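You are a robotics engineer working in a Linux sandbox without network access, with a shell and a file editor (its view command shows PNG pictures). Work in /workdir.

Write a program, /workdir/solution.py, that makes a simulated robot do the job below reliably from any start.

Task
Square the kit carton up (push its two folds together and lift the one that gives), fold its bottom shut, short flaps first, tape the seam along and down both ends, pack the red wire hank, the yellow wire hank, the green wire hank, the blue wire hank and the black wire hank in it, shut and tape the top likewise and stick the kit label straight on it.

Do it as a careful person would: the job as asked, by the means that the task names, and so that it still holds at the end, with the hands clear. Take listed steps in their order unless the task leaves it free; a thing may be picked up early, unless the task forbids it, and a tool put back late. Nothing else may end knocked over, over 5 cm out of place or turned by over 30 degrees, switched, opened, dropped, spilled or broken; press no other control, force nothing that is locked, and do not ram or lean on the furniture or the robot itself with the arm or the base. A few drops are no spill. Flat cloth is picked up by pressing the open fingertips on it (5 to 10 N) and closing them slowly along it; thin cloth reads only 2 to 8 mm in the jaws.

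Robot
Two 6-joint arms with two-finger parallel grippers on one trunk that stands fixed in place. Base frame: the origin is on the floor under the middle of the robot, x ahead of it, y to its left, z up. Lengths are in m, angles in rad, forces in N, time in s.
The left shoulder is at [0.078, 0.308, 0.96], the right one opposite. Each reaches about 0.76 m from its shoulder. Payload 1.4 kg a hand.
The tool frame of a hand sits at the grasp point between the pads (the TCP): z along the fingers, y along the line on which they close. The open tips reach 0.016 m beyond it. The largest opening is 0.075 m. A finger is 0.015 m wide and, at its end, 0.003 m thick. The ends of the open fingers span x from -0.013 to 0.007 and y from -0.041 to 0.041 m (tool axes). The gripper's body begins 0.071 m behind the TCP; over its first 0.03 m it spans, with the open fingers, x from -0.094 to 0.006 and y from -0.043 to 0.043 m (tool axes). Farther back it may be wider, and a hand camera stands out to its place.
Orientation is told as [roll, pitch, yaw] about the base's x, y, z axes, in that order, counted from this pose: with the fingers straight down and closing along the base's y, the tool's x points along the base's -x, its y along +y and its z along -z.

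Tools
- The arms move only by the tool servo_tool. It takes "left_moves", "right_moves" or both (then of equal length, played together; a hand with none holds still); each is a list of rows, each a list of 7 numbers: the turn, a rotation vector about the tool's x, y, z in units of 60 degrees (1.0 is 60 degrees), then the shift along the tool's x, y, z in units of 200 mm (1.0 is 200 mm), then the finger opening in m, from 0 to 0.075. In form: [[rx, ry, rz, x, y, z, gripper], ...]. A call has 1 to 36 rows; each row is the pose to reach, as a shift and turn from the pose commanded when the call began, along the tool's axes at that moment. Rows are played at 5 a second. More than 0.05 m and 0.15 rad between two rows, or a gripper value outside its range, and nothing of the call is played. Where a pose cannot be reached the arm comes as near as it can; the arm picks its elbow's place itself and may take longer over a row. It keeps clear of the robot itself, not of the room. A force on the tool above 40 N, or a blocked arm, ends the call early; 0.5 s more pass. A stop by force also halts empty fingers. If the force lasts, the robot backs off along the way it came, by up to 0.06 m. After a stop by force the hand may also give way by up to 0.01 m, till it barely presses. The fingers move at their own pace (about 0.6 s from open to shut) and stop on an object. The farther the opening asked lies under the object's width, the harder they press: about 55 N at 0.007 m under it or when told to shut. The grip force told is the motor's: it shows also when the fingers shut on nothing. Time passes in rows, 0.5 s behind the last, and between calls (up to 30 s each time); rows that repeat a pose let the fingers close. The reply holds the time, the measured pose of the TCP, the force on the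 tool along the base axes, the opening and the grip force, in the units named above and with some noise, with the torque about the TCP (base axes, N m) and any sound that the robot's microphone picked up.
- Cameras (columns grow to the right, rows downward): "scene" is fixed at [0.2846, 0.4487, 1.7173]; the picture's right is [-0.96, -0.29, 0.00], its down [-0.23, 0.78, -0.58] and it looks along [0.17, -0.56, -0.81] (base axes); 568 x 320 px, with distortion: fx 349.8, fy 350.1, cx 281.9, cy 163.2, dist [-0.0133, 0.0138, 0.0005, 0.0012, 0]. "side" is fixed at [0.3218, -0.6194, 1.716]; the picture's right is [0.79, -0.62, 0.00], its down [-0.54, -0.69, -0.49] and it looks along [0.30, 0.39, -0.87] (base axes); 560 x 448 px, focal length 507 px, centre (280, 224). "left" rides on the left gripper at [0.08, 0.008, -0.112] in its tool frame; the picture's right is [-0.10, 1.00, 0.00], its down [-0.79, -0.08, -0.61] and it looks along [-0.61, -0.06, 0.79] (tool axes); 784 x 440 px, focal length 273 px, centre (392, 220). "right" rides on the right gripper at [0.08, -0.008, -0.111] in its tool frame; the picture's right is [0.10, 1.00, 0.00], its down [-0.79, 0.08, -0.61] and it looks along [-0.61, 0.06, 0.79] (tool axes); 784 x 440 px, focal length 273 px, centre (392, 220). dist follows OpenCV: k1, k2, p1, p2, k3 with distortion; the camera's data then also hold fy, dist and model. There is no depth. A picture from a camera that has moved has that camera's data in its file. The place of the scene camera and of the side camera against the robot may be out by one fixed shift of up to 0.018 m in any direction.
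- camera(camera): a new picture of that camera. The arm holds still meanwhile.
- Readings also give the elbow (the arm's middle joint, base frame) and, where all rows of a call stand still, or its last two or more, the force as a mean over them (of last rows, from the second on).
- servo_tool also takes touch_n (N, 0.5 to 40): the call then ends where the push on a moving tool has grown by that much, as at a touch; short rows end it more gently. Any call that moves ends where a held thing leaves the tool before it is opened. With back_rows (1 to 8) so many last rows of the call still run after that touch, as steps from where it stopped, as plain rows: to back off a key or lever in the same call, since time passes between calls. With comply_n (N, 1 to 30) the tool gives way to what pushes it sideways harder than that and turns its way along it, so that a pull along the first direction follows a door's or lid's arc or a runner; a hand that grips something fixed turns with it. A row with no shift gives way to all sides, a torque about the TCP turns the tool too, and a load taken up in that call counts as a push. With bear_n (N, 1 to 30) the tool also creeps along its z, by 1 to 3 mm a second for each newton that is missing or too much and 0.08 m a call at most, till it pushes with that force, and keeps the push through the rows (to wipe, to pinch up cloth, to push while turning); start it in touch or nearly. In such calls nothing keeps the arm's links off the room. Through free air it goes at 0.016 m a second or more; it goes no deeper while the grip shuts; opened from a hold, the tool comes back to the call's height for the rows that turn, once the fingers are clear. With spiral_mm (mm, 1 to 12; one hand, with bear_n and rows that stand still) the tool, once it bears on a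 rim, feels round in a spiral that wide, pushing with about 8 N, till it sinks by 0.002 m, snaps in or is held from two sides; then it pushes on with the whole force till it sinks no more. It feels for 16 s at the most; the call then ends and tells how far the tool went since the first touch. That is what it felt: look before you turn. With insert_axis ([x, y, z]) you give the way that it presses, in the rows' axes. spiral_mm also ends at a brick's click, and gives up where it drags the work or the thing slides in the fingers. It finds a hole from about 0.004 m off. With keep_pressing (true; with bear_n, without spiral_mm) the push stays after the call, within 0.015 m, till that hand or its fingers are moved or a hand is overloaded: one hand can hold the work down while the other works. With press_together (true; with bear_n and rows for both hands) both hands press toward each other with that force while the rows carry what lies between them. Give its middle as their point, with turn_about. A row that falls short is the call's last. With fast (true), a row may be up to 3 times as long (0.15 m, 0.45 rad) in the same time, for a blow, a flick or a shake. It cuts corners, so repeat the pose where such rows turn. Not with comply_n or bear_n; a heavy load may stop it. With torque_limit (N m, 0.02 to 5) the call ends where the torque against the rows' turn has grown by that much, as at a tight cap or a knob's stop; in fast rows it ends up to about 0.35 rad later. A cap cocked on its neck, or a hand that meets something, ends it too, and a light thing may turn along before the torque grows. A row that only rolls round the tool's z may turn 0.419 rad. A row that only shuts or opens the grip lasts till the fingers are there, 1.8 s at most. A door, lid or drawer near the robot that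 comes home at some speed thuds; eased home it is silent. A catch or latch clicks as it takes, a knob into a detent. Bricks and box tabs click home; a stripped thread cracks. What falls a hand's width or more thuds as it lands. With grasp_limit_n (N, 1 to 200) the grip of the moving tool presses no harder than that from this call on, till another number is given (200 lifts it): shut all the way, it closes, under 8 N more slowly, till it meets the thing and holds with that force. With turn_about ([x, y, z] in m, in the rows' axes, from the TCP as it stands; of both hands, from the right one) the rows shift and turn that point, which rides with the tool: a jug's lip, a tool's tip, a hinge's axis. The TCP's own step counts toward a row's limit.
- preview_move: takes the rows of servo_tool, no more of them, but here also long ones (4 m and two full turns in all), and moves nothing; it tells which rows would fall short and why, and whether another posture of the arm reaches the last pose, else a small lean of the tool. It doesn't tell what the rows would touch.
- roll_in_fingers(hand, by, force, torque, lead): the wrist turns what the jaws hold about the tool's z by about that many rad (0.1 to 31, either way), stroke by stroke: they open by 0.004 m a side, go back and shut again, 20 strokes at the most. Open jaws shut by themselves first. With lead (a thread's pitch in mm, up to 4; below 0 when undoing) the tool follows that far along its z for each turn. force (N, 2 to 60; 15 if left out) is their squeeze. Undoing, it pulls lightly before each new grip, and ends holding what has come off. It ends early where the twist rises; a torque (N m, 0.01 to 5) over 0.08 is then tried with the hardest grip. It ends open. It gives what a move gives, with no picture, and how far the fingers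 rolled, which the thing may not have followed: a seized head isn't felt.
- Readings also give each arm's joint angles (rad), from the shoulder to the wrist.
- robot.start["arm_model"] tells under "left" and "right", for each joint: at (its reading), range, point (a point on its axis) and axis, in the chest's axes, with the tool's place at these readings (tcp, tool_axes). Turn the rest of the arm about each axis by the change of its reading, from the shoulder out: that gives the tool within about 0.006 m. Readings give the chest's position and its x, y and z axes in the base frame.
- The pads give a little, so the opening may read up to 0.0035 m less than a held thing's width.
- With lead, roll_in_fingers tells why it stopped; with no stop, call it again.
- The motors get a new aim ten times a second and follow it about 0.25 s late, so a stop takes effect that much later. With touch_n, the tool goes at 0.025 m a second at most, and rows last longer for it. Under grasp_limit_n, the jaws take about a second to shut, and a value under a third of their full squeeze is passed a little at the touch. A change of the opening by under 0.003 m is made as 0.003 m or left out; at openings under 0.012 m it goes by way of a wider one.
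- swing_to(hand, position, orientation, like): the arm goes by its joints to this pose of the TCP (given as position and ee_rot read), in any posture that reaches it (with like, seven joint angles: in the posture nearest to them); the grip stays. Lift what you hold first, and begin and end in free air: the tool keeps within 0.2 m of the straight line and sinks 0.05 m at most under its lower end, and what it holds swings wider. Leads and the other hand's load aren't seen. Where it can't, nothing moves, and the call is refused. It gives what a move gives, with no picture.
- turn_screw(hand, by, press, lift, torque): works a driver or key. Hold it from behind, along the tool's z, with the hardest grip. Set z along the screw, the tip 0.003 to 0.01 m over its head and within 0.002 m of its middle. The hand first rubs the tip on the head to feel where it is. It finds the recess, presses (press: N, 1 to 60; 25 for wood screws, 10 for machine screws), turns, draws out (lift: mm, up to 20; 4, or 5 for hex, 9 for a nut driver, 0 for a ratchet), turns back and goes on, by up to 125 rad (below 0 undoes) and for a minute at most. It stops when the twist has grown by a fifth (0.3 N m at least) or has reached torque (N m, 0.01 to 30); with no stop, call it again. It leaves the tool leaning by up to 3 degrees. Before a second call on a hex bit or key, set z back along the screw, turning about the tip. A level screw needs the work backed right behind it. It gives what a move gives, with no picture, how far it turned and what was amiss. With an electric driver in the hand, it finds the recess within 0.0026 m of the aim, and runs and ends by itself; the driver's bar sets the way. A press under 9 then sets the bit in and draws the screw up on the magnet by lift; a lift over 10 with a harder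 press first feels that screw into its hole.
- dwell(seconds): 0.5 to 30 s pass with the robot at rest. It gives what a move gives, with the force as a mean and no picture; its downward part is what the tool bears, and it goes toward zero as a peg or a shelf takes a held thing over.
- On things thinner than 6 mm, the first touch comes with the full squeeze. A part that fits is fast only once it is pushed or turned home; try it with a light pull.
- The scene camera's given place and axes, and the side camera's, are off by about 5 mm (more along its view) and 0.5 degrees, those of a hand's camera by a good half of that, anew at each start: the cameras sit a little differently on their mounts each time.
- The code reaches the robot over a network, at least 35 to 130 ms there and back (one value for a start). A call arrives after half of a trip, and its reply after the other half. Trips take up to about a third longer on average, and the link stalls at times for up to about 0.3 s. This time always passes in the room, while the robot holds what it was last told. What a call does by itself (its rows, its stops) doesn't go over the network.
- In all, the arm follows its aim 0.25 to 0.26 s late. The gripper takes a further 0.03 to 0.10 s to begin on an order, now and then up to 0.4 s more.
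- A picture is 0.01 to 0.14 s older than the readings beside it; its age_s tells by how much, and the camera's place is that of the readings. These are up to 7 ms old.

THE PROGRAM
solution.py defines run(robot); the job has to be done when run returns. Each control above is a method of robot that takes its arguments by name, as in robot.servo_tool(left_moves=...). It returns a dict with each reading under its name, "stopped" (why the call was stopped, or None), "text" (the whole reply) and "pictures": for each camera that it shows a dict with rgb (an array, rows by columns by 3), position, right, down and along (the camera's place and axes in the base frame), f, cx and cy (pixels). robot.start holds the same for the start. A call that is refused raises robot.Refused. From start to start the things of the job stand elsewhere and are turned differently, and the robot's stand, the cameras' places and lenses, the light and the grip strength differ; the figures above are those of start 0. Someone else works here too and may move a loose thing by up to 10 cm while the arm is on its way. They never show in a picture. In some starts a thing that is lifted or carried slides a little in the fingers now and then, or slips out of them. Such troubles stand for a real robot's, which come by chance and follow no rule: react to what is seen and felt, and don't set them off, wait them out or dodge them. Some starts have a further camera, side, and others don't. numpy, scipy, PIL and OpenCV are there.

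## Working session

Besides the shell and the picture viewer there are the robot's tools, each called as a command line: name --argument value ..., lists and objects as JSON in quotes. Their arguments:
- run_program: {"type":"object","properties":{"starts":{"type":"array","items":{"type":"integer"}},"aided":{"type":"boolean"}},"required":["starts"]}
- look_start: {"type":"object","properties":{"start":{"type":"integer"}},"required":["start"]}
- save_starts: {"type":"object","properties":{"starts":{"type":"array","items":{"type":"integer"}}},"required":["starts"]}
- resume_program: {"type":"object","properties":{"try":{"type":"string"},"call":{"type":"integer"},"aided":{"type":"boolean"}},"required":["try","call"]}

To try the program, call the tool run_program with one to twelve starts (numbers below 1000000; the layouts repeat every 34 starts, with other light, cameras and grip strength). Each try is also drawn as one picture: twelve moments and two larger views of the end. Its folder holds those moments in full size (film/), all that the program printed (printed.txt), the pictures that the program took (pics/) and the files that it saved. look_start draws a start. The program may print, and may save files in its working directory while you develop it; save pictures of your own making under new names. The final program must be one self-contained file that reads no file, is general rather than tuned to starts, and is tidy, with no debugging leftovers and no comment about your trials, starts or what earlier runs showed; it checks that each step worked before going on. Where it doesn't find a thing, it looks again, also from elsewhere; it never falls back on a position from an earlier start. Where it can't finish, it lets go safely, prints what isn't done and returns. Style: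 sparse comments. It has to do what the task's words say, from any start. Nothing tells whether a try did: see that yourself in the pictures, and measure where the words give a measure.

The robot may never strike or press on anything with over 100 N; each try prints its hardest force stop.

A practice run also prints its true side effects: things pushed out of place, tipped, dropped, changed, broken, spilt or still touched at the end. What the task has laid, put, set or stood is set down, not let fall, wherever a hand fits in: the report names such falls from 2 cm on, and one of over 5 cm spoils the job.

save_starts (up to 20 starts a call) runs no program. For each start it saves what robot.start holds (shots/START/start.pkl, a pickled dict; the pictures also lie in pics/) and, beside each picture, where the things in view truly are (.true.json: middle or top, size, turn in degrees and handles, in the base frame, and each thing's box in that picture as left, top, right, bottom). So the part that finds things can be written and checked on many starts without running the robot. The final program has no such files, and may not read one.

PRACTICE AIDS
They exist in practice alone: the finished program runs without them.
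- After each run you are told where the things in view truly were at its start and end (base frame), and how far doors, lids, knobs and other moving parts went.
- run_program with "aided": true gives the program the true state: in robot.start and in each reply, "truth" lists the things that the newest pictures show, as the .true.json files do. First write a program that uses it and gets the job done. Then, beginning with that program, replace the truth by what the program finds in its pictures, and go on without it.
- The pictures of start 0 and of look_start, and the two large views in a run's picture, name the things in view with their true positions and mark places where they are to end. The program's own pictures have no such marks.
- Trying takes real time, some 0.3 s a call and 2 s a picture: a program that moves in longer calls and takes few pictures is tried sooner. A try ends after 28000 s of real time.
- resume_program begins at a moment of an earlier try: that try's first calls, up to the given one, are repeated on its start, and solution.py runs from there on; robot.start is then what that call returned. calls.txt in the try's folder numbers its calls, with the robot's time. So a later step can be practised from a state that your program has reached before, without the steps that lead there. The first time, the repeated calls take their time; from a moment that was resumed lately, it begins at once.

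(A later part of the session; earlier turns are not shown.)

```bash
cd /workdir; sed -n 1,520p src/job.py
```

```text
from contextlib import suppress
from itertools import product
from see import *

TIP = vec(-0.003, 0, 0.016)
SAFE, THINNEST = 0.96, 0.012
ROLLER, GRIP = vec(0.105, -0.062, 0.028), vec(-0.095, -0.026, 0.026)
SLOTS = (-0.027, 0.038, 0.035), (-0.027, -0.038, 0.035), (0.03, 0.038, 0.035), (0.03, -0.038, 0.035), (0, 0.02, 0.052)
GUN_HAND = tool_axes(leaning(X, 40), y=Y)
SURVEY = {'left': [(-0.5, 0.5, 1.1, 1.3, 0.1, -0.7), (0, 0.4, 1.6, 1.3, 0.7, 0.3), (-0.8, -0.2, 2.1, 0.5, -0.3, 0.8),
                   (-0.3, 0.6, 1.2, 1.2, 0.4, 1.5), (-0.8, 0.1, 1.8, 1.2, -0.4, 1.7)],
          'right': [(0.3, 0.6, 1.2, 1.3, -0.1, 0.2), (0.4, 0.1, 1.9, 1.1, 0.2, 1), (-0.4, -0.1, 2, 1.4, -0.8, 1.9),
                    (0.2, 0.5, 1.6, 1.2, -0.9, -0.1), (0.5, 0, 1.9, 0.4, 0.4, -1.1)]}


def tip(p, R, g=None, push=None, finger=0):
    """Waypoint with the fingertips' middle at p, or the tip of the finger on that side of the tool's y."""
    return p - R @ (TIP + finger * (g or 0) / 2 * Y), R, g, push


def tip_of(hand, finger=0):
    return hand.pos + hand.rot @ (TIP + finger * hand.opening / 2 * Y)


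def hand_points(g):
    """Points on the fingers, the gripper's body and the camera, in tool axes."""
    fingers = [(x, side * (g / 2 + 0.003 + 0.028 * k), 0.016 - 0.08 * k) for k in np.linspace(0, 1, 7) for side in (-1, 1)
               for x in np.linspace(0.006, -0.012 - 0.07 * k, 3)]
    body = [(x, y, z) for x in (-0.094, -0.044, 0.006) for y in (-0.043, 0, 0.043) for z in (-0.071, -0.1, -0.19)]
    camera = [(x, y, z) for x, z in ((0.035, -0.115), (0.065, -0.113), (0.097, -0.099), (0.112, -0.118)) for y in (-0.025, 0.025)]
    return np.array(fingers + body + camera)


def room(p, R, g, blocks):
    """How far the hand keeps from these blocks."""
    return clearance(p + hand_points(g) @ R.T, blocks).min()


def facing(toward, lean):
    """The hand leaning that way, its fingers closing across it."""
    return tool_axes(leaning(toward, lean), x=-toward)


def flat_at(middle, angle):
    return Carton('lying', middle, angle, walls=2, give=(0.5, 0.1, 0.1))


def at_folds(flat, g):
    """The left fingertips behind the low fold and the right ones, open by g, behind the raised one."""
    c, u, v = flat.origin, *flat.axes.T[:2]
    stop = tool_axes(leaning(u, 23) + 0.2 * v, y=-u) @ turn(Z, -0.1)
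    ram = tool_axes(leaning(-u, 25) + 0.2 * v, y=-u) @ turn(Z, 0.1)
    return (c - 0.186 * u, stop, 0), (c + (0.186 + g / 2) * u + 0.003 * Z, ram, g)


def sheet(half, angle=0.0, count=11):
    """Points all over a level rectangle."""
    steps = np.linspace(-1, 1, count)
    return np.array([(a * half[0], b * half[1], 0) for a in steps for b in steps]) @ turn(Z, -angle)


def short_of(value, wanted):
    return np.maximum(wanted - value, 0)


def range_from(hand, p):
    return np.linalg.norm((p - hand.arm.base)[..., :2], axis=-1)


def seam_at(hand, p, upright):
    """The seam's direction along which that hand can work the gun at p."""
    return turn(Z, -rad(15 if upright else 24)) @ hand.arm.outward(p)


class Job:
    def __init__(self, rig):
        self.rig, self.eyes = rig, Eyes(rig)
        self.left, self.right = self.hands = rig.hands
        self.opening_place = self.bench = self.berth = self.spot = None
        self.gun_rest, self.gun_fell, self.hold = None, False, None

    def home(self, hand):
        return vec(0.3, 0.3 * hand.sign, 1.0), DOWN, None

    def gaze(self, hand, p, distance=0.27):
        """Waypoint from which the hand's camera has p in plain view."""
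        for lean in (35, 25, 15, 5, -5, -15):
            R = facing(hand.arm.outward(p), lean)
            if room(p - distance * R[:, 2], R, 0, TRUNK) > 0.025:
                break
        return p - distance * R[:, 2], R, 0

    def fly(self, goals, height=SAFE):
        """Rise to that height, then go to the goals."""
        self.rig.travel({h: [(at_height(h.p, max(h.p[2], height)), None, None), goal] for h, goal in goals.items()})

    def over(self, hand, p, R, g, height):
        self.fly({hand: (at_height(p, height), R, g)}, height)

    def overlook(self, p, distance):
        self.fly({h: self.gaze(h, at_height(p, TABLE + 0.08) + 0.07 * h.sign * Y, distance) for h in self.hands})

    def locate(self, *shapes, turns=(0,)):
        """Fit the carton in the first of these shapes. If that fails, seek it from farther off and return False."""
        shapes = shapes or [self.eyes.carton]
        if self.eyes.see_carton(shapes[0], turns):
            return True
        for p, distance in ((shapes[0].origin, 0.3), (self.bench, 0.34)):
            self.overlook(p, distance)
            if self.eyes.find_carton(shapes):
                return False
        raise Failed('the carton is not to be seen as it should be')

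    def confirm(self, goals, height=SAFE, tol=0.02):
        """Go to the goals and look: True if the carton is where it was thought to be."""
        before = self.eyes.carton
        self.fly(goals, height)
        at_once = self.locate()
        if before.gap(self.eyes.carton) > tol:
            return False
        if not at_once:
            self.fly(goals, height)
        return True

    def survey(self):
        rig, eyes = self.rig, self.eyes
        shots = [(name, picture, 0) for name, picture in rig.robot.start['pictures'].items()]
        for aside in (0, 0.15, -0.15):
            for k in range(5):
                rig.travel({h: [(*h.arm.tcp(SURVEY[h.side][k] + aside * np.eye(6)[0]), 0)] for h in self.hands}, hold=2)
                shots += [eyes.shoot(side) for side in SIDES]
            rig.travel({h: [self.home(h)] for h in self.hands})
            if eyes.survey(shots + [eyes.shoot(name) for name in eyes.fixed]):
                return
            shots = []
        raise Failed('carton, tape gun and label are not all to be seen')

    def best_place(self, wish, outline, limits=lambda p: 0):
        """The place p near wish where outline(p) keeps clear of gun, feeder and leaflet, and the limits are least passed."""
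        places = GRID[::2, ::2][near(wish, 0.18)[::2, ::2]] + TABLE * Z
        free = clearance(np.array([outline(p) for p in places]), self.eyes.fixtures()).min(1)
        lacks = short_of(free, 0.015) + limits(places)
        return places[np.argmin(np.linalg.norm((places - wish)[:, :2], axis=1) + 8 * lacks)]

    def plan(self):
        """Choose where to open the carton, to stand it up (bench), to fill it (berth) and to tape it (spot)."""
        front, L, R = max(self.eyes.front, 0.23), self.left, self.right
        hands = np.vstack([p + (hand_points(g) - TIP) @ rot.T for p, rot, g in at_folds(flat_at(0 * X, -np.pi / 2), 0.011)]) - TABLE * Z
        flat = np.vstack([sheet((0.115, 0.17)), hands[hands[:, 2] < 0.1], sheet((0.115, 0.03)) + 0.22 * Y + 0.06 * Z])
        self.opening_place = self.best_place(vec(0.45, -0.23, 0), lambda p: p + flat,
                                             lambda p: short_of(p[:, 0], front + 0.09) + short_of(p[:, 1], -0.28))
        box = np.array([r * az(a * np.pi / 16) for a in range(32) for r in (0.05, 0.125)])
        self.bench = self.best_place(vec(0.4, -0.13, 0), lambda p: p + box, lambda p: short_of(p[:, 0], front + 0.1))
        self.berth = self.best_place(vec(0.41, -0.1, 0), lambda p: p + box,
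                                     lambda p: short_of(p[:, 0], front + 0.1) + short_of(0.55, range_from(L, p)) / 4)
        taped = np.vstack([sheet((0.11, 0.08)), sheet((0.04, 0.03)) + 0.135 * X])
        self.spot = self.best_place(vec(0.46, -0.14, 0), lambda p: p + taped @ turn(Z, -heading(seam_at(R, p, True))), lambda p: (
            short_of(p[:, 0], front + 0.1) + short_of(p[:, 0], 0.45) / 3 + short_of(-0.07, p[:, 1]) + 0.8 * np.abs(range_from(R, p) - 0.442)))
        print('plan', self.opening_place, self.bench, self.berth, self.spot)

    def work_area(self):
        flat = self.eyes.carton
        turning = wrap(-np.pi / 2 - flat.state[2])
        swept = [block(flat.origin + k * (self.opening_place - flat.origin), SAFE, az(flat.state[2] + k * turning), (0.175, 0.12))
                 for k in np.linspace(0, 1, 6)]
        return swept + [block(self.opening_place + 0.02 * Y, SAFE, X, (0.125, 0.19))] + [
            block(p, SAFE, radius=0.125) for p in (self.bench, self.berth, self.spot)]

    def hank_grip(self, hand, p, blocks):
        """The hand's pose across a hank at p that keeps clearest of the blocks; None if out of reach."""
        options = []
        for lean, angle in product((-24, -12, 0, 12, 24, 36, 44), rad(np.arange(-105, 106, 15))):
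            toward = turn(Z, angle) @ hand.arm.outward(p)
            at, R = tip(at_height(p, TABLE + 0.005 + 0.00013 * abs(lean)) + 0.0001 * lean * toward, facing(toward, lean))[:2]
            if min(hand.arm.ik(at + up * Z, R)[1] for up in (0, 0.08)) > 0.04:
                free = min(room(at, R, OPEN, blocks), 2 * room(at, R, OPEN, TRUNK) - 0.02, 0.025)
                options.append((free - 0.003 * abs(angle) - 0.0002 * abs(lean) - 0.003 * (lean < 0), at, R))
        return max(options, key=lambda o: o[0])[1:] if options else None

    def find_hank(self, colour, hand):
        """Look for it from where the hand is; then from elsewhere, which gives False."""
        eyes = self.eyes
        if eyes.see_hank(colour, [hand.side]):
            return True
        for left, right in (((0.45, 0.25), (0.5, -0.1)), ((0.6, 0.1), (0.6, -0.25)), ((0.35, 0.05), (0.4, -0.35))):
            if eyes.see_hank(colour, eyes.fix):
                return False
            self.fly({h: self.gaze(h, at_height(p, TABLE), 0.32) for h, p in zip(self.hands, (left, right))})
        if eyes.see_hank(colour, eyes.fix):
            return False
        raise Failed(f'the {colour} hank is not to be seen')

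    def draw_in(self, hand, colour, height):
        """Drag a hank that lies too far off for a grip nearer under a fingertip."""
        p, out = at_height(self.eyes.hanks[colour], TABLE + 0.024), hand.arm.outward(self.eyes.hanks[colour])
        R = tool_axes(leaning(out, 54), x=hand.sign * cross(Z, out))
        self.over(hand, *tip(p - 0.06 * out, R, 0)[:3], height)
        self.land({hand: (p + 0.01 * out, R, 0)})
        self.rig.move({hand: [tip(p - back * out - 0.006 * Z, R, 0, -2 * Z) for back in (-0.006, 0.08)]}, step=0.01)
        self.rig.go(hand, hand.p + 0.06 * Z)
        self.fly({hand: self.gaze(hand, p - 0.05 * out, 0.22)}, height)
        self.find_hank(colour, hand)

    def take_hank(self, colour, height):
        """Grip it, with the left hand if that reaches it; gives the hand."""
        rig, eyes, (L, R) = self.rig, self.eyes, self.hands
        end = []
        for _ in range(10):
            seen = eyes.hanks[colour]
            hand, other = (L, R) if range_from(L, seen) < max(0.62, range_from(R, seen)) else (R, L)
            if other.p[2] < height or norm((other.p - seen) * LEVEL) < 0.3 and other.p[1] * other.sign < 0.17:
                self.fly({other: self.home(other)}, height)
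            grip = self.hank_grip(hand, seen, eyes.blocks(colour) + end)
            if not grip:
                self.draw_in(hand, colour, height)
                continue
            p, rot = grip
            self.over(hand, p, rot, OPEN, height)
            rig.go(hand, p + 0.07 * Z)
            rig.settle(hand)
            if not self.find_hank(colour, hand) or norm(eyes.hanks[colour] - seen) > 0.02:
                continue
            print('hank moved', eyes.hanks[colour] - seen)
            p = p + (eyes.hanks[colour] - seen) * LEVEL
            if not end:
                end = eyes.views[hand.side].wire_end(colour, eyes.hanks[colour])
                print('end', end, room(p, rot, OPEN, end))
                if room(p, rot, OPEN, end) < 0.016:
                    continue
            rig.go(hand, p + 0.03 * Z, step=0.02)
            rig.settle(hand)
            rig.go(hand, p, step=0.012)
            rig.go(hand, g=0, hold=3)
            if hand.opening > THINNEST:
                rig.go(hand, p + 0.04 * Z)
                if hand.opening > THINNEST:
                    return hand
                rig.go(hand, p + 0.01 * Z)
            rig.go(hand, g=OPEN, hold=2)
            rig.go(hand, p + 0.07 * Z)
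            self.find_hank(colour, hand)
            end = []
        raise Failed(f'the {colour} hank cannot be gripped')

    def parking_place(self, hand, colour, area):
        eyes, L = self.eyes, self.left
        places = GRID[::2, ::2].reshape(-1, 3) + HANK_Z * Z
        x, y = places.T[:2]
        lacks = (short_of(clearance(places, area), 0.04) + short_of(x, max(eyes.front + 0.04, 0.29)) + short_of(eyes.side - 0.04, y)
                 + short_of(0.6, range_from(hand, places)) + short_of(0.6, range_from(L, places)) + short_of(range_from(L, places), 0.25))
        crowding = short_of(clearance(places, eyes.blocks(colour)), 0.065)
        return places[np.argmin(30 * lacks + 10 * crowding + np.linalg.norm(places - eyes.hanks[colour], axis=1) + 2 * short_of(0.45, range_from(L, places)))]

    def park(self, hand, colour, area, height):
        """Set the held hank down outside the area, near the left hand. True if it lies there."""
        rig, eyes = self.rig, self.eyes
        place = self.parking_place(hand, colour, area)
        p, R = self.hank_grip(hand, place, eyes.blocks(colour))
        if hand is self.right:
            self.fly({self.left: self.home(self.left)}, height)
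        self.over(hand, p, R, None, height)
        rig.go(hand, p + 0.03 * Z)
        rig.settle(hand)
        rig.go(hand, p + 0.002 * Z, step=0.012)
        rig.go(hand, g=OPEN, hold=2)
        rig.go(hand, p + 0.07 * Z)
        eyes.hanks[colour] = place
        self.find_hank(colour, hand)
        print('parked', colour, place, eyes.hanks[colour])
        return norm(eyes.hanks[colour] - place) < 0.03

    def clear_hanks(self):
        """Lay the hanks that are in the carton's way, or far off, where the left hand has them near."""
        hanks, area = self.eyes.hanks, self.work_area()
        for colour in set(COLOURS) - set(hanks):
            self.find_hank(colour, self.left)
        for colour in sorted(COLOURS, key=lambda c: -hanks[c][1]):
            for _ in range(4):
                if clearance(hanks[colour], area) > 0.03 and range_from(self.left, hanks[colour]) < 0.62:
                    break
                if self.park(self.take_hank(colour, 0.87), colour, area, 0.87):
                    break

    def flat_in_place(self):
        flat = self.eyes.carton
        return abs(wrap(flat.state[2] + np.pi / 2)) < rad(8) and norm(self.opening_place - flat.origin) < 0.02

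    def slide_flat(self):
        """Slide the flat carton, under one or two fingertips, toward where both hands can squeeze it."""
        rig, eyes, L, R = self.rig, self.eyes, self.left, self.right
        start, angle = eyes.carton.origin, eyes.carton.state[2]
        turning = wrap(-np.pi / 2 - angle)
        hands = self.hands if range_from(L, start + 0.085 * Y) < 0.65 else [R]
        share = rad(50) / max(abs(turning), rad(50)) if len(hands) > 1 else 0
        turning *= share
        swept = {k: sheet((0.17, 0.115), angle + k * turning) for k in (0.4, 0.7, 1)}
        end = self.opening_place if share == 1 else self.best_place(
            self.opening_place, lambda p: np.vstack([start + k * (p - start) + points for k, points in swept.items()]))

        def touch(hand, k, up=0.0):
            p = start + k * (end - start) + (0.008 + up) * Z + 0.09 * (len(hands) - 1) * hand.sign * az(np.pi / 2 + (k - 0.5) * turning)
            return p, facing(turn(Z, -hand.sign * skew[hand]) @ hand.arm.outward(p), 40), 0
        skew = {h: 0 for h in hands}
        for h in hands:
            while skew[h] < 1.2 and min(room(*tip(*touch(h, k))[:3], TRUNK) for k in (0, 0.6, 1.2)) < 0.025:
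                skew[h] += 0.2
        if not self.confirm({h: tip(*touch(h, 0, 0.1)) for h in hands}, 0.9):
            return
        self.land({h: touch(h, 0) for h in hands})
        beyond = {h: 0.1 + 0.011 / max(norm(touch(h, 1)[0] - touch(h, 0)[0]), 0.01) for h in hands}
        rig.move({h: [tip(*touch(h, k), -8 * Z) for k in np.linspace(0, 1 + beyond[h], 7)] for h in hands}, step=0.012, hold=2)
        rig.move({h: [(h.p + 0.03 * Z, None, None)] for h in hands}, step=0.015)
        rig.travel({h: [self.gaze(h, end + 0.06 * h.sign * Y)] for h in hands})
        self.locate(flat_at(end, angle + turning), turns=rad([0, -25, 25]))

    def land(self, goals):
        """Lower the fingertips till they bear on what lies at about these points."""
        self.rig.move({h: [tip(p + 0.02 * Z, R, g)] for h, (p, R, g) in goals.items()})
        depth = {h: 0.002 for h in goals}
        while depth:
            self.rig.move({h: [tip(goals[h][0] - d * Z, *goals[h][1:])] for h, d in depth.items()}, step=0.004)
            depth = {h: d + 0.005 for h, d in depth.items() if h.pos[2] - h.p[2] < 0.006 and d < 0.014}

    def square_up(self):
        gaps = [0.011, 0.014, 0.011, 0.008, 0.016, 0.005]
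        for _ in range(25):
            if not self.flat_in_place():
                self.slide_flat()
            elif self.confirm(dict(zip(self.hands, [tip(p + 0.1 * Z, R, g) for p, R, g in at_folds(self.eyes.carton, gaps[0])])), 0.85, 0.007):
                if self.squeeze_open(gaps.pop(0)):
                    return
                self.locate()
                if not gaps:
                    break
        raise Failed('the carton does not open')

    def squeeze_open(self, g):
        """Push the folds together and lift the raised one. The rear finger on the table sets the height of the other."""
        rig, L, R, (u, v) = self.rig, self.left, self.right, self.eyes.carton.axes.T[:2]
        (a, stop, _), (b, ram, _) = at_folds(self.eyes.carton, g)
        steep = turn(v, rad(20)) @ stop
        self.land({L: (a, steep, 0), R: (b, ram, g)})
        fold, r0 = tip_of(L), R.pos

        def span():
            return (tip_of(R, 1) - tip_of(L)) @ u
        for _ in range(8):
            before = span()
            fold = fold + u * ((tip_of(L) - fold) @ u + np.clip(before - 0.335, 0.006, 0.02))
            rig.move({L: [tip(fold, steep, 0, 4 * u - 3 * Z)], R: [(r0, ram, g, -4 * Z)]}, step=0.008)
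            if before - span() < 0.003 and span() < 0.348:
                break
        l0, r0, corner = tip(at_height(tip_of(L), fold[2]), stop)[0], at_height(R.pos, r0[2]), tip_of(R, 1)

        def anchor(force):
            return l0, stop, 0, min(force, 18) * u - 6 * Z

        def lift(angle, force):
            return r0 + WIDE * (np.cos(rad(angle)) * u + np.sin(rad(angle)) * Z - u), ram, g, -force * u
        rig.move({L: [anchor(2), anchor(8)], R: [(r0, ram, g, -4 * Z), (r0, ram, g, -8 * u - 4 * Z)]}, swing=0.06)
        flat = span()
        for force, angle in ((15, 0), (20, 2), (21, 6), (20, 10), (14, 18), (8, 27)):
            rig.move({L: [anchor(force)], R: [lift(angle, force)]})
            print('span', flat, span())
            if span() < flat - 0.016 and angle < 3:
                break
        if angle > 20 and span() < flat - 0.011:
            rig.move({L: [anchor(2)] * 7, R: [lift(40, 4)] + [lift(a, 1) for a in (55, 70, 85, 70, 55, 42)]})
            self.break_creases(u, corner - WIDE * u, l0 + stop @ TIP, stop)
            return True
        rig.move({L: [anchor(5), anchor(0)], R: [lift(min(angle, 5), 5), lift(0, 0)]}, step=0.015)
        rig.move({L: [(l0 - 0.008 * u + 0.01 * Z, stop, 0), (l0 - 0.015 * u + 0.1 * Z, stop, 0)],
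                  R: [(r0 + 0.012 * u + 0.004 * Z, ram, g), (r0 + 0.025 * u + 0.1 * Z, ram, g)]}, step=0.015)
        return False

    def break_creases(self, u, hinge, fold, stop):
        """Lay the tube over the other way, so that it springs back to square."""
        rig, L, R = self.rig, self.left, self.right
        v = cross(Z, u)

        def cap(angle, back=0.044, up=0.0, lean=30, push=None):
            corner = at_height(hinge, TABLE + 2 * BOARD) + WIDE * (np.cos(rad(angle)) * u + np.sin(rad(angle)) * Z)
            return tip(corner - back * u + up * Z, tool_axes(leaning(-u, lean) + 0.2 * v, y=-u), 0.05, push, 1)
        stop = turn(v, -rad(14)) @ stop
        rig.move({L: [tip(fold, stop, 0, -5 * Z)], R: [(R.p + 0.03 * u, None, None), cap(40, -0.01, 0.04), cap(40, 0.006, 0.035)]})
        rig.settle(R)
        rig.move({R: [cap(28, 0.02)]}, step=0.02)
        rig.move({R: [cap(32, 0.055), cap(42, 0.058), cap(55, 0.056), cap(70, 0.052), cap(85, 0.046, push=-2 * u),
                      cap(97, push=-2 * u - 5 * Z), cap(99, push=-13 * Z)]}, step=0.02)
        rig.move({L: [tip(fold - back * u + up * Z, stop) for back, up in ((0.02, 0.015), (0.1, 0.16), (0.2, 0.2))]})
        rig.move({R: [cap(a, lean=lean, push=-f * Z) for a, lean, f in ((110, 25, 9), (120, 15, 6), (130, 3, 3), (138, 3, 3))]}, step=0.02)
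        rig.call('dwell', seconds=8)
        rig.move({R: [cap(a, lean=3, push=-3 * Z) for a in (130, 115, 100, 93)] + [cap(90, up=0.05, lean=3)]}, step=0.02)
        self.eyes.carton = Carton('lying', hinge - LONG / 2 * u, heading(u), give=(15, 3, 3))

    def stand_up(self):
        """Take the lying tube by its upper near flap and set it down on its other end."""
        rig, R = self.rig, self.right
        rig.move({R: [(R.p + 0.05 * Z, None, None)]})
        self.locate()
        for _ in range(5):
            tube = self.eyes.carton
            if tube.rest == 'inverted':
                return
            u = tube.along(-Y)
            v = cross(Z, u)

            def pitch(angle):
                return turn(u, -rad(angle)) @ tool_axes(v, x=u)
            back = -0.05 * pitch(30)[:, 2]
            for aside in (0.02, 0, -0.02, -0.04, -0.06):
                grip = tube.origin + aside * u + WIDE / 2 * np.cos(tube.state[3]) * tube.axes[:, 0] - 0.1 * v + 0.158 * Z
                if min(room(grip + back + up * Z, pitch(angle), 0.05, TRUNK) for up, angle in ((0, 30), (0.08, 60))) > 0.012:
                    break
            if not self.confirm({R: (grip + back + 0.08 * Z, pitch(60), 0.05)}):
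                continue
            rig.go(R, grip + back, pitch(30))
            rig.settle(R)
            rig.go(R, grip)
            rig.go(R, g=0, hold=4)
            top = self.bench + vec(0.07, -aside, 0.22)
            hang = turn(Z, -heading(v)) @ pitch(90)
            rig.move({R: [(grip + 0.06 * Z, pitch(45), 0), (top + vec(-0.09, 0, 0.06), hang, 0)]}, hold=2)
            rig.move({R: [(top + vec(-0.035, 0, 0.025), hang, 0), (top, hang, 0)]}, step=0.01)
            rig.go(R, g=0.04, hold=3)
            rig.go(R, top + 0.08 * Z)
            self.locate(Carton('inverted', self.bench, -np.pi / 2), tube)
        raise Failed('the carton cannot be stood up')

    def hinge_height(self):
        return TABLE + HIGH + (FLAP - 0.003 if self.eyes.carton.rest == 'inverted' else 0)

    def finger_on_flap(self, hand, c, across, half, angle, force=0.0, out=0.0, up=0.0):
        inward = -hand.sign * across
        along = Z * np.cos(rad(angle)) + inward * np.sin(rad(angle))
        normal = inward * np.cos(rad(angle)) - Z * np.sin(rad(angle))
        ahead = cross(across, Z)
        R = tool_axes(leaning(inward, np.interp(angle, (93, 120, 153), (32, 18, 6))) + 0.28 * ahead, x=-ahead)
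        return tip(c - (half + out) * inward + 0.054 * along - 0.005 * normal + up * Z, R, 0, force * normal)

    def carry_box(self, place, seam, exactly=False):
        """Carry the open box by a long flap till it stands at that place, its seam that way."""
        rig, eyes, L, R = self.rig, self.eyes, self.left, self.right

        def on_flap(middle, along, up=0.0, g=None):
            bent = turn(along, -eyes.carton.bend(cross(eyes.carton.along(seam + az(rad(70))), Z)))
            return at_height(middle, self.hinge_height() + up) + (WIDE / 2 + 0.002) * cross(along, Z) + 0.056 * bent @ Z, bent @ facing(along, 20), g

        def as_found(*args):
            return on_flap(eyes.carton.origin, eyes.carton.along(seam + az(rad(70))), *args)
        for _ in range(7):
            way = place - eyes.carton.origin
            off = norm(way), abs(wrap(eyes.carton.state[2] - heading(seam), np.pi))
            if np.less(off, (0.014, 0.08) if exactly else (0.035, 0.28)).all():
                return
            if not self.confirm({L: (vec(0.36, 0.15, 1.02), None, None), R: as_found(0.06, 0.05)}, self.hinge_height() + 0.11):
                continue
            rig.move({R: [as_found(0.04), as_found()]})
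            rig.go(R, g=0, hold=4)
            rig.move({R: [as_found(0.008), on_flap(place + 0.005 * unit(way), seam, 0.008)]})
            rig.settle(R)
            rig.go(R, R.p - 0.008 * Z)
            rig.go(R, g=0.04, hold=3)
            rig.go(R, R.p + 0.06 * Z)
            eyes.carton.state[:3] = *place[:2], heading(seam)
            self.locate()
        raise Failed('the box cannot be set in its place')

    def fold_pair(self, long, most, place, seam):
        """Fold two opposite flaps in, one with each hand."""
        rig, eyes = self.rig, self.eyes

        def across():
            return cross(Z, eyes.carton.along()) if long else eyes.carton.along(Y)

        def on(hand, *args, **more):
            c = at_height(eyes.carton.origin, self.hinge_height() + BOARD * long)
            return self.finger_on_flap(hand, c, across(), (WIDE if long else LONG) / 2, *args, **more)
        for _ in range(4):
            self.carry_box(place, seam, exactly=long)
            if self.confirm({h: on(h, 0, out=0.04, up=0.08) for h in self.hands}, self.hinge_height() + 0.12):
                break
        rig.move({h: [on(h, 0, out=0.03, up=0.07)] for h in self.hands})
        left_to_do = self.hands
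        for _ in range(4):
            rest = {h: np.degrees(eyes.carton.bend(h.sign * across())) for h in left_to_do}
            going = [h for h in left_to_do if rest[h] > max(rest.values()) - 25]
            rig.move({h: [on(h, 0, out=0.02), on(h, max(rest[h] - 10, 0), out=0.02)] for h in going})
            rig.settle(*going)
            for sweep in np.linspace(1 / 16, 1, 16).reshape(4, 4):
                if going:
                    rig.move({h: [on(h, rest[h] + k * (most - rest[h]), min(k * most / 3, 7.5 if long else 5)) for k in sweep]
                              for h in going}, step=0.012)
                    stalled = [h for h in going if norm(h.pos - h.p) > 0.026]
                    going = [h for h in going if h not in stalled]
                    if stalled:
                        rig.move({h: [on(h, 0, out=0.02, up=0.01)] for h in stalled}, step=0.015)
            left_to_do = [h for h in left_to_do if h not in going]
            if not left_to_do:
                return on
            for h in going:
                eyes.carton.state[eyes.carton.flap(h.sign * across())] = rad(most)
            eyes.see_carton(eyes.carton)
        rig.move({h: [on(h, 0, out=0.02, up=0.02), on(h, 0, out=0.04, up=0.08)] for h in self.hands}, step=0.015)

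    def fold_short(self):
        """Fold the short flaps so far in that they spring back to level."""
        rig, eyes = self.rig, self.eyes
        place, seam = (self.berth, -self.left.arm.outward(self.berth)) if eyes.carton.sealed else (self.bench, Y)
        for _ in range(3):
            on = self.fold_pair(False, 157, place, seam)
            if on:
                rig.call('dwell', seconds=5)
                rig.move({h: [on(h, 125), on(h, 100), on(h, 70, up=0.04)] for h in self.hands}, step=0.012)
            folded = copy(eyes.carton)
            folded.state[[4, 6]] = rad(87)
            self.overlook(folded.origin, 0.27)
            self.locate(folded, eyes.carton)
            if eyes.carton.state[[4, 6]].min() > rad(76):
                return
```

```bash
cd /workdir; sed -n 520,960p src/job.py
```

```text
                return
        raise Failed('the short flaps do not stay folded')

    def lid(self):
        """Middle of the shut flaps' top, the seam's direction and the one to its left."""
        box = self.eyes.carton
        return at_height(box.origin, self.hinge_height() + 0.005), box.along(), cross(Z, box.along())

    def bar(self, along, across, up=0.0, force=0.0, lean=55):
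        """The shut left fingers, laid from the left onto the top of the box."""
        c, s, w = self.lid()
        slant = np.interp(self.spot[0], (0.42, 0.465), (-0.1, 0.3))
        return tip(c + along * s + across * w + (up + 0.003) * Z, tool_axes(leaning(-w, lean) + slant * s, x=-s), 0, -force * Z)

    def fold_long(self):
        """Shut the long flaps and leave the left fingers lying across both."""
        rig, eyes, L, R = self.rig, self.eyes, self.left, self.right
        for _ in range(3):
            if self.fold_pair(True, 92, self.spot, seam_at(R, self.spot, eyes.carton.sealed)):
                w, shut = self.lid()[2], copy(eyes.carton)
                rig.move({L: [self.bar(-0.005, 0.025, 0.008, 2, 40), self.bar(-0.05, 0.02, 0.008, 2), self.bar(-0.055, -0.015, 0.007, 2),
                              self.bar(-0.055, -0.015, 0, 11.5)]}, step=0.015)
                rig.move({R: [(R.p + 0.04 * Z - 0.03 * w, None, None), (R.p + 0.1 * Z - 0.12 * w, None, OPEN)]})
                shut.state[4:] = np.pi / 2
                if eyes.see_carton(shut, most=0.35) and eyes.carton.state[4:].min() > rad(78):
                    return
                self.let_go_of_lid()
            self.sprung_open()
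            if eyes.carton.state[[4, 6]].min() < rad(84) and eyes.carton.state[[5, 7]].max() < rad(25):
                self.fold_short()
        raise Failed('the long flaps cannot be shut')

    def let_go_of_lid(self):
        L = self.left
        self.rig.move({L: [(L.p + 0.025 * Z, None, None), self.bar(-0.06, 0.18, 0.12, lean=35)]})

    def sprung_open(self):
        """Find the box again after its long flaps were let go."""
        shapes = [copy(self.eyes.carton) for _ in range(4)]
        for shape, angles in zip(shapes, product((45, 10), (45, 10))):
            shape.state[[5, 7]] = rad(angles)
        self.overlook(shapes[0].origin, 0.27)
        if not self.eyes.find_carton(shapes):
            self.locate(*shapes)

    def gun_pose(self, gun, up=0.0):
        return gun.origin + gun.axes @ GRIP + up * Z, gun.axes @ GUN_HAND

    def has_gun(self):
        return 0.016 < self.right.opening < 0.028

    def take_gun(self):
        """Grip it by its handle and bring it over the box; lay it back and grip anew if it slides in the fingers."""
        rig, eyes, R = self.rig, self.eyes, self.right
        for attempt in range(8):
            gun = eyes.gun
            rig.travel({R: [(*self.gun_pose(gun, 0.13), OPEN)]})
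            rig.settle(R)
            if not eyes.see_fixture('gun', eyes.find_gun):
                rig.travel({R: [self.gaze(R, gun.origin + 0.05 * (attempt % 3 - 1) * Y, 0.33)]})
                eyes.see_fixture('gun', eyes.find_gun)
                continue
            print('gun moved', eyes.gun.state - gun.state)
            if gun.gap(eyes.gun) > 0.02:
                continue
            self.gun_rest = self.gun_rest if self.gun_fell else eyes.gun
            rig.go(R, *self.gun_pose(eyes.gun, 0.06))
            rig.settle(R)
            rig.go(R, *self.gun_pose(eyes.gun), step=0.015)
            rig.go(R, g=0, hold=3)
            if self.has_gun():
                butt, self.gun_fell = eyes.butt(), False
                R.weight = 4.5, GUN_HAND.T @ (vec(-0.005, -0.01, 0.026) - GRIP)
                rig.go(R, R.p + 0.2 * Z)
                rig.travel({R: [self.roller_pose(0.13, 0.02, 28)]})
                slid = norm(eyes.butt() - butt)
                print('slid', slid)
                if self.has_gun() and slid < 25:
                    return
                self.put_gun_back()
            else:
                rig.go(R, g=OPEN, hold=3)
                rig.go(R, R.p + 0.1 * Z)
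        raise Failed('the tape gun cannot be gripped')

    def put_gun_back(self):
        rig, R = self.rig, self.right
        p, rot = self.gun_pose(self.gun_rest)
        rig.travel({R: [(p + 0.24 * Z, rot, None), (p + 0.12 * Z, rot, None)]})
        if self.has_gun():
            rig.go(R, p + 0.02 * Z)
            rig.settle(R)
            rig.go(R, p - 0.002 * Z, step=0.005)
        R.weight, self.gun_fell = None, not self.has_gun()
        if not self.gun_fell:
            rig.go(R, p, hold=2)
            rig.go(R, g=0.06, hold=3)
        rig.go(R, p + 0.12 * Z, g=0.06)

    def roller_pose(self, along, up, tilt, down=0, ahead=0, aside=0.0):
        """Waypoint with the gun's roller on the seam, pressing down and ahead with these forces."""
        c, s, w = self.lid()
        e1, e2 = leaning(s, tilt), leaning(s, tilt + 90)
        G, force = np.column_stack([e1, e2, cross(e1, e2)]), ahead * s - down * Z
        lever = G @ (ROLLER - GRIP)
        return c + along * s + aside * w + (0.012 + up) * Z - lever, G @ GUN_HAND, None, np.r_[force, cross(lever, force)]

    def roller(self):
        """Where the roller is, in the terms of roller_pose: along, aside and up."""
        c, s, w = self.lid()
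        return np.array([s, w, Z]) @ (self.right.pos + self.right.rot @ GUN_HAND.T @ (ROLLER - GRIP) - c) - 0.012 * Z

    def tape(self):
        """Stick the end on the far wall, roll up it, along the seam and down the near wall, and tip the blade in."""
        rig, L, R = self.rig, self.left, self.right
        s, trim = self.lid()[1], 0

        def roll(*poses, **options):
            nonlocal trim
            rig.heard = ''
            rig.move({R: [self.roller_pose(*pose, aside=trim) for pose in poses]}, **{'step': 0.008, **options})
            print('roller', self.roller())
            trim = np.clip(trim - 0.5 * self.roller()[1], -0.012, 0.012)
            return rig.heard

        def brace(force):
            if not rig.go(L, push=force * s - 11 * Z):
                rig.go(L, push=-8 * Z)
        rig.move({R: [self.roller_pose(0.13, -0.066, 17)]}, step=0.02)
        rig.settle(R)
        brace(4)
        held = L.pos
        roll((0.112, -0.066, 17), (0.112, -0.066, 17, 0, -5), step=0.006, hold=3)
        stuck = 'rip' in roll((0.112, -0.025, 20, -2, -5), (0.112, -0.018, 21, -2), (0.115, 0.012, 25), (0.09, 0.012, 25))
        roll((0.085, 0, 25, 7, -1), (0.06, 0, 27, 7, -2))
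        roll((0.03, 0, 30, 7, -2))
        self.eyes.carton.state[:2] += ((L.pos - held) @ s * s)[:2]
        rig.move({L: [self.bar(-0.055, -0.015, 0.022), self.bar(-0.06, 0.05, 0.022), self.bar(-0.06, 0.05, 0.004), self.bar(-0.06, 0.05, 0, 12)]}, step=0.015)
        roll((-0.025, 0, 38, 7, -2))
        roll((-0.075, 0, 46, 7, -2))
        roll((-0.095, 0, 49, 4, -2), (-0.127, 0.002, 50, 0, -2))
        edge = -0.127
        while self.roller()[0] > -0.121 and edge > -0.15:
            edge -= 0.007
            roll((edge, 0.002, 50, 0, -2))
        brace(-3)
        roll((edge + 0.003, -0.03, 50, 2, -1), (-0.112, -0.036, 50, 2, 1), (-0.112, -0.04, 50, 1, 5))
        roll((-0.112, -0.078, 50, 2, 5))
        cut = roll((-0.112, -0.078, 38, 0, 4), swing=0.04, hold=2).count('snap')
        rig.move({R: [self.roller_pose(-0.135, -0.072, 38), self.roller_pose(-0.135, 0.03, 30)]}, step=0.02)
        self.let_go_of_lid()
        print('heard', stuck, cut)
        return stuck and cut

    def tape_shows(self):
        """True if the lid is shut and tape shows all along the seam and down the near wall."""
        eyes, L, R = self.eyes, self.left, self.right
        c, s, w = self.lid()
        self.fly({R: (c - 0.17 * s - 0.04 * w + 0.1 * Z, facing(s, 10), OPEN), L: self.gaze(L, c + 0.06 * w)}, c[2] + 0.08)
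        if not eyes.see_carton(eyes.carton):
            return False
        c, s, w = self.lid()
        seam = np.array([c + a * s + b * w for a in np.linspace(-0.09, 0.09, 19) for b in (-0.008, 0.008)])
        covered = np.any([view.shows('tape', seam) for view in eyes.views.values()], 0).mean()
        view = eyes.views['right']
        wall = np.array([[c - 0.1 * s + b * w - d * Z for d in np.linspace(0.014, 0.034, 12)] for b in np.linspace(-0.055, 0.055, 45)])
        redness = view.sample(view.redness, view.project(wall)).mean(1)
        tail = redness[18:27].mean() - np.r_[redness[:5], redness[-5:]].mean()
        print('cover', covered, tail)
        return covered > 0.9 and tail > 0.14

    def seal(self):
        rig, eyes, L = self.rig, self.eyes, self.left
        for _ in range(3):
            self.take_gun()
            sounded_right = self.tape()
            self.put_gun_back()
            if self.tape_shows() and sounded_right:
                return
            self.fly({self.right: self.home(self.right)})
            if eyes.see_carton(eyes.carton) and eyes.carton.state[4:].min() > rad(78):
                self.fly({L: self.bar(-0.055, -0.015, 0.06)}, self.hinge_height() + 0.08)
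                rig.move({L: [self.bar(-0.055, -0.015, 0.005), self.bar(-0.055, -0.015, 0, 11.5)]}, step=0.015)
            else:
                self.sprung_open()
                self.fold_long()
        raise Failed('the tape does not lie as it should')

    def tip_over(self):
        """Hang the box between two fingertips, so that it swings onto its far end wall, and set it down."""
        rig, eyes = self.rig, self.eyes

        def pose(h, middle, gap=0.0, squeeze=0.0):
            inward = -h.sign * across
            R = tool_axes(leaning(inward, 44) + 0.35 * ahead, x=-ahead)
            return tip(middle - (WIDE / 2 + 0.004 + gap) * inward, R, 0, squeeze * inward)

        def through(*steps, **options):
            rig.move({h: [pose(h, *step) for step in steps] for h in self.hands}, **options)
        for _ in range(5):
            if eyes.carton.rest == 'on end':
                return
            c, ahead, across = self.lid()
            if not self.confirm({h: pose(h, c - 0.06 * ahead + 0.05 * Z, 0.06) for h in self.hands}):
                continue
            c, ahead, across = self.lid()
            start = at_height(c, TABLE + 0.102) - 0.06 * ahead
            end = at_height(c, TABLE + 0.158) + max(-0.025, eyes.front + 0.1 - c[0]) * ahead
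            through((start, 0.02))
            rig.settle(*self.hands)
            through((start,), (start, 0, 8), step=0.006, hold=2)
            through((start + 0.05 * Z + 0.015 * ahead, 0, 8), (start + 0.09 * Z + 0.025 * ahead, 0, 8),
                    (start + 0.122 * Z + 0.025 * ahead, 0, 8), (end + 0.06 * Z + 0.015 * ahead, 0, 8), step=0.012, hold=3)
            through((end + 0.02 * Z + 0.015 * ahead, 0, 8), (end, 0, 8), step=0.008)
            through((end, 0, 1), (end, 0.025), (end + 0.09 * Z, 0.06), step=0.015)
            self.locate(Carton('on end', end, heading(across), sealed=True, give=(2, 4, 4)), eyes.carton)
        raise Failed('the box cannot be turned over')

    def set_upright(self):
        """Take the box that lies on its end wall by the upper flap and stand it on its bottom."""
        rig, L, R = self.rig, self.left, self.right
        for _ in range(5):
            box = self.eyes.carton
            if box.rest == 'upright':
                return
            u, v = -box.axes.T[:2]

            def pitch(angle):
                return turn(u, -rad(angle)) @ tool_axes(v * np.cos(rad(10)) - u * np.sin(rad(10)), x=u)
            grip = at_height(box.origin, TABLE + 0.205) + 0.01 * u - 0.097 * v
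            back = -0.05 * pitch(25)[:, 2]
            if not self.confirm({L: (vec(0.36, 0.15, 1.02), DOWN, None), R: (grip + back + 0.06 * u + 0.04 * Z, pitch(40), 0.05)}):
                continue
            rig.go(R, grip + back, pitch(25))
            rig.settle(R)
            rig.go(R, grip)
            rig.go(R, g=0, hold=4)
            out = L.arm.outward(self.berth)
            top = at_height(self.berth, TABLE + 0.147) + 0.102 * out
            hang = turn(Z, heading(out) - heading(v)) @ pitch(90)
            rig.move({R: [(grip + 0.05 * Z + 0.03 * v, pitch(45), 0), (grip + 0.04 * Z + 0.08 * v, pitch(80), 0), (top + 0.08 * Z, hang, 0)]})
            rig.go(R, top, step=0.01)
            rig.go(R, g=0.04, hold=3)
            rig.go(R, top + 0.08 * Z)
            self.locate(Carton('upright', self.berth, heading(out), sealed=True, give=(2, 6, 6)), box)
        raise Failed('the box cannot be stood on its bottom')

    def put_in(self, along, across, height):
        """Lower the held hank into the box, the hand's camera astride a long flap."""
        rig, L, box = self.rig, self.left, self.eyes.carton
        side = np.sign(across) * cross(Z, box.along(box.origin - L.arm.base))
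        self.over(L, box.origin, tool_axes(leaning(box.along(box.origin - L.arm.base), 20), x=side), None, 1.0)
        self.eyes.see_carton(box)
        box = self.eyes.carton
        if L.opening < THINNEST:
            return
        out = box.along(box.origin - L.arm.base)
        side = np.sign(across) * cross(Z, out)
        slot = at_height(box.origin, TABLE + height) + along * out + abs(across) * side
        for lean in range(12 * (along > 0), 36, 2):
            R = tool_axes(leaning(out, lean) + (0.03 if abs(across) > 0.03 else -0.18) * side, x=side)
            if L.arm.ik(*tip(slot, R)[:2])[1] > 0.05:
                break
        entry = np.clip(0.09 * np.tan(rad(lean)) - along, -0.01, 0.025) * out
        way = [tip(at_height(slot, TABLE + z) + k * entry - back * side, R)
               for z, k, back in ((0.19, 1, 0.025), (0.14, 1, 0.022), (0.095, 1, 0.003), (0.06, 1, 0), (height, 0, 0))]
        rig.move({L: way[:1]}, step=0.015)
        rig.move({L: way[1:]}, step=0.012)
        rig.go(L, g=min(L.opening + 0.012, OPEN), hold=2)
        rig.move({L: way[3::-1]}, step=0.02)

    def shows_in_box(self, colour):
        L, box = self.left, self.eyes.carton
        self.rig.move({L: [(at_height(L.p, max(L.p[2], SAFE)), None, OPEN), (at_height(box.origin - 0.025 * L.R[:, 0], SAFE), None, None)]})
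        floor = box.origin + sheet((0.085, 0.055), box.state[2], 41) + 0.025 * Z
        view = self.eyes.look('left')[0]
        print('in box', colour, [round(100 * view.shows(c, floor).mean()) for c in COLOURS])
        return view.shows(colour, floor).mean() > 0.02

    def pack(self):
        eyes, L, R = self.eyes, self.left, self.right
        for colour, slot in zip(COLOURS, SLOTS):
            for _ in range(5):
                self.carry_box(self.berth, -L.arm.outward(self.berth))
                watch = self.gaze(R, eyes.carton.origin - 0.08 * Y + 0.08 * Z, 0.3)
                if norm(R.p - watch[0]) > 0.03:
                    self.fly({R: watch})
                if self.take_hank(colour, SAFE) is R:
                    self.park(R, colour, [block(p, SAFE, radius=0.125) for p in (eyes.carton.origin, self.spot)], SAFE)
                    continue
                self.put_in(*slot)
                if self.shows_in_box(colour):
                    break
                self.find_hank(colour, L)
            else:
                raise Failed(f'the {colour} hank cannot be put in')
            del eyes.hanks[colour]

    def label_pose(self, hold, up, slope, g=0.0):
        """Waypoint of the hand that lays the label on the flap at its side, the label's far end first."""
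        hand, roll, skew = hold
        c, s, w = self.lid()
        toward, hanging = turn(Z, rad(skew)) @ s, 0.08 * turn(w, rad(slope + 2)) @ s
        ahead = min(-up / hanging[2], 1) ** 2 * (0.08 * s - hanging * LEVEL) - 0.035 * s
        return tip(c + 0.032 * hand.sign * w + ahead + up * Z, turn(w, rad(slope)) @ tool_axes(toward, x=roll * cross(Z, toward)), g, None, -roll)

    def label_grip(self):
        """The hand, with its roll and skew against the label, that best pinches the label's end and lays it; and its pose."""
        label, lid = self.eyes.label, self.lid()[0][2]
        end = at_height(label.origin, LABEL_Z) - 0.034 * label.axes[:, 0]
        blocks, points, options = self.eyes.carton.blocks() + label.blocks()[:1], hand_points(0.026), []
        points = points[(points[:, 2] < -0.02) & (points[:, 2] > -0.15)]
        for hand, roll, pitch, skew in product(self.hands, (1, -1), (15, 25, 35, 45, 55), (-45, -30, -15, 0, 15, 30)):
            toward = turn(Z, rad(skew)) @ label.axes[:, 0]
            p, R = tip(end, tool_axes(leaning(toward, 90 - pitch), x=roll * cross(Z, toward)))[:2]
            laying = [self.label_pose((hand, roll, skew), *how)[:2] for how in ((0.017, 44), (0.1, 40), (0.012, 80))]
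            margin = min(hand.arm.ik(*pose)[1] for pose in [(p, R), (p - 0.03 * R[:, 2], R), (p + 0.06 * Z, R), *laying])
            room = min(clearance(p + points @ R.T, blocks).min(), (laying[0][0] + points @ laying[0][1].T)[:, 2].min() - lid + 0.01)
            options.append((pitch + 0.8 * abs(skew) + 300 * short_of(margin, 0.15) + 3000 * short_of(room, 0.016), (hand, roll, skew), end, R))
        print('grip', min(options, key=lambda o: o[0])[0])
        return min(options, key=lambda o: o[0])[1:]

    def see_label(self):
        """Look at the feeder and the box: True if the label is on the feeder."""
        eyes, L, R = self.eyes, self.left, self.right
        self.fly({L: self.gaze(L, at_height(eyes.label.origin, LABEL_Z) + 0.05 * Y), R: self.gaze(R, self.lid()[0] - 0.05 * Y)})
        return eyes.see_fixture('label', eyes.find_label)

    def take_label(self):
        rig, eyes = self.rig, self.eyes
        for _ in range(5):
            label, (hold, end, R) = eyes.label, self.label_grip()
            hand, other = hold[0], self.hands[hold[0] is self.left]
            print(hand.side, hold[1:], np.degrees(np.arcsin(-R[2, 2])))
            self.fly({other: self.gaze(other, vec(0.45, 0.15 * other.sign, 0.84))})
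            self.fly({hand: tip(end - 0.03 * R[:, 2] + 0.12 * Z, R, 0.026)})
            rig.move({hand: [tip(end - 0.03 * R[:, 2] + 0.05 * Z, R)]}, step=0.02)
            rig.settle(hand)
            if not eyes.see_fixture('label', eyes.find_label):
                self.see_label()
            elif label.gap(eyes.label) < 0.015:
                break
        else:
            raise Failed('the label is not to be seen on the feeder')
        print('label moved', eyes.label.state - label.state)
        end, R = end + eyes.label.origin - label.origin, turn(Z, eyes.label.state[2] - label.state[2]) @ R
        rig.move({hand: [tip(end - 0.03 * R[:, 2], R)]}, step=0.015)
        rig.settle(hand)
        rig.move({hand: [tip(end, R)]}, step=0.008)
        rig.go(hand, g=0, hold=3)
        rig.move({hand: [tip(end + up * Z + ahead * R[:, 2] * LEVEL, R) for up, ahead in ((0.02, 0.003), (0.05, 0.01), (0.11, 0))]}, step=0.008)
        self.hold = hold

    def lay_label(self):
        """Lay it down; the open fingers, tipped steeply, peel off its glue."""
        rig, hold = self.rig, self.hold
        hand = hold[0]
        rig.travel({hand: [self.label_pose(hold, 0.11, 40)]})
        self.eyes.see_carton(self.eyes.carton)
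        rig.move({hand: [self.label_pose(hold, up, 40) for up in (0.11, 0.07)]}, step=0.015)
        rig.settle(hand)
        rig.move({hand: [self.label_pose(hold, up, slope) for up, slope in ((0.05, 40), (0.04, 40), (0.028, 42), (0.016, 44))]}, step=0.006)
        rig.move({hand: [self.label_pose(hold, up, slope, 0.016) for up, slope in ((0.016, 44), (0.014, 60), (0.009, 80))]}, step=0.003)
        back = -0.02 * self.lid()[1]
        rig.move({hand: [(hand.p + 0.02 * Z + back / 2, None, None), (hand.p + 0.08 * Z + back, None, None)]}, step=0.008)

    def label_on_lid(self):
        self.overlook(self.eyes.carton.origin, 0.25)
        self.locate()
        c, s, w = self.lid()
        views, label = self.eyes.look(), Label(*(c + 0.032 * self.hold[0].sign * w)[:2], heading(s))
        label.height = c[2]
        return label if self.eyes.borne_out(label.search(views, step=0.012).refine(views), views) else None

    def rub_label(self, label):
        rig, R, (s, w) = self.rig, self.right, label.axes.T[:2]

        def on(along, across, up=0.0, force=0.0):
            return tip(at_height(label.origin, label.height + 0.002 + up) + along * s + across * w, facing(s, 12), 0, -force * Z)
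        self.fly({self.left: self.home(self.left), R: on(0, 0, 0.05)})
        strokes = (0, 0), (0.04, 0), (0.04, 0.018), (-0.04, 0.018), (-0.04, -0.018), (0.04, -0.018), (0.03, 0), (-0.04, 0)
        rig.move({R: [on(0, 0, 0.01), on(0, 0)] + [on(*p, 0, 6) for p in strokes] + [on(-0.04, 0, 0.01), on(-0.04, 0, 0.06)]}, step=0.008)

    def stick_label(self):
        for _ in range(4):
            if self.see_label():
                self.locate()
                self.take_label()
            if self.hold:
                self.lay_label()
                label = self.label_on_lid()
                if label:
                    self.rub_label(label)
                    label = self.label_on_lid() or label
                    skew = abs(wrap(label.state[2] - self.eyes.carton.state[2], np.pi))
                    print('skew', np.degrees(skew))
                    if skew > rad(10):
                        raise Failed('the label sits askew')
                    return
        raise Failed('the label is not on the box')

    def finish(self):
        self.fly({h: self.home(h) for h in self.hands})

    def let_go(self):
        """Put down what the hands hold and draw them clear."""
        if self.right.weight:
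            self.put_gun_back()
        for hand in self.hands:
            if hand.g == 0 and hand.opening > THINNEST:
                self.rig.go(hand, at_height(hand.p, TABLE + 0.025), step=0.01, touch_n=8)
            self.rig.go(hand, g=max(hand.g, min(hand.opening + 0.02, OPEN)), hold=3)
        self.finish()


STEPS = (('find the things', Job.survey, Job.plan),
         ('square the carton up', Job.clear_hanks, Job.square_up, Job.stand_up),
         ('fold its bottom shut', Job.fold_short, Job.fold_long),
         ('tape its bottom', Job.seal),
         ('pack the hanks', Job.tip_over, Job.set_upright, Job.pack),
         ('fold its top shut', Job.fold_short, Job.fold_long),
         ('tape its top', Job.seal),
         ('stick the label on', Job.stick_label, Job.finish))


def run(robot):
    job = Job(Rig(robot))
    for k, (_, *actions) in enumerate(STEPS):
        try:
            for action in actions:
                action(job)
        except (Failed, robot.Refused) as trouble:
            print(f'Stopped, as {trouble}. Not done:', ', '.join(step[0] for step in STEPS[k:]))
            with suppress(Failed, robot.Refused):
                job.let_go()
            return
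    print('The kit is packed, taped and labelled.')
```

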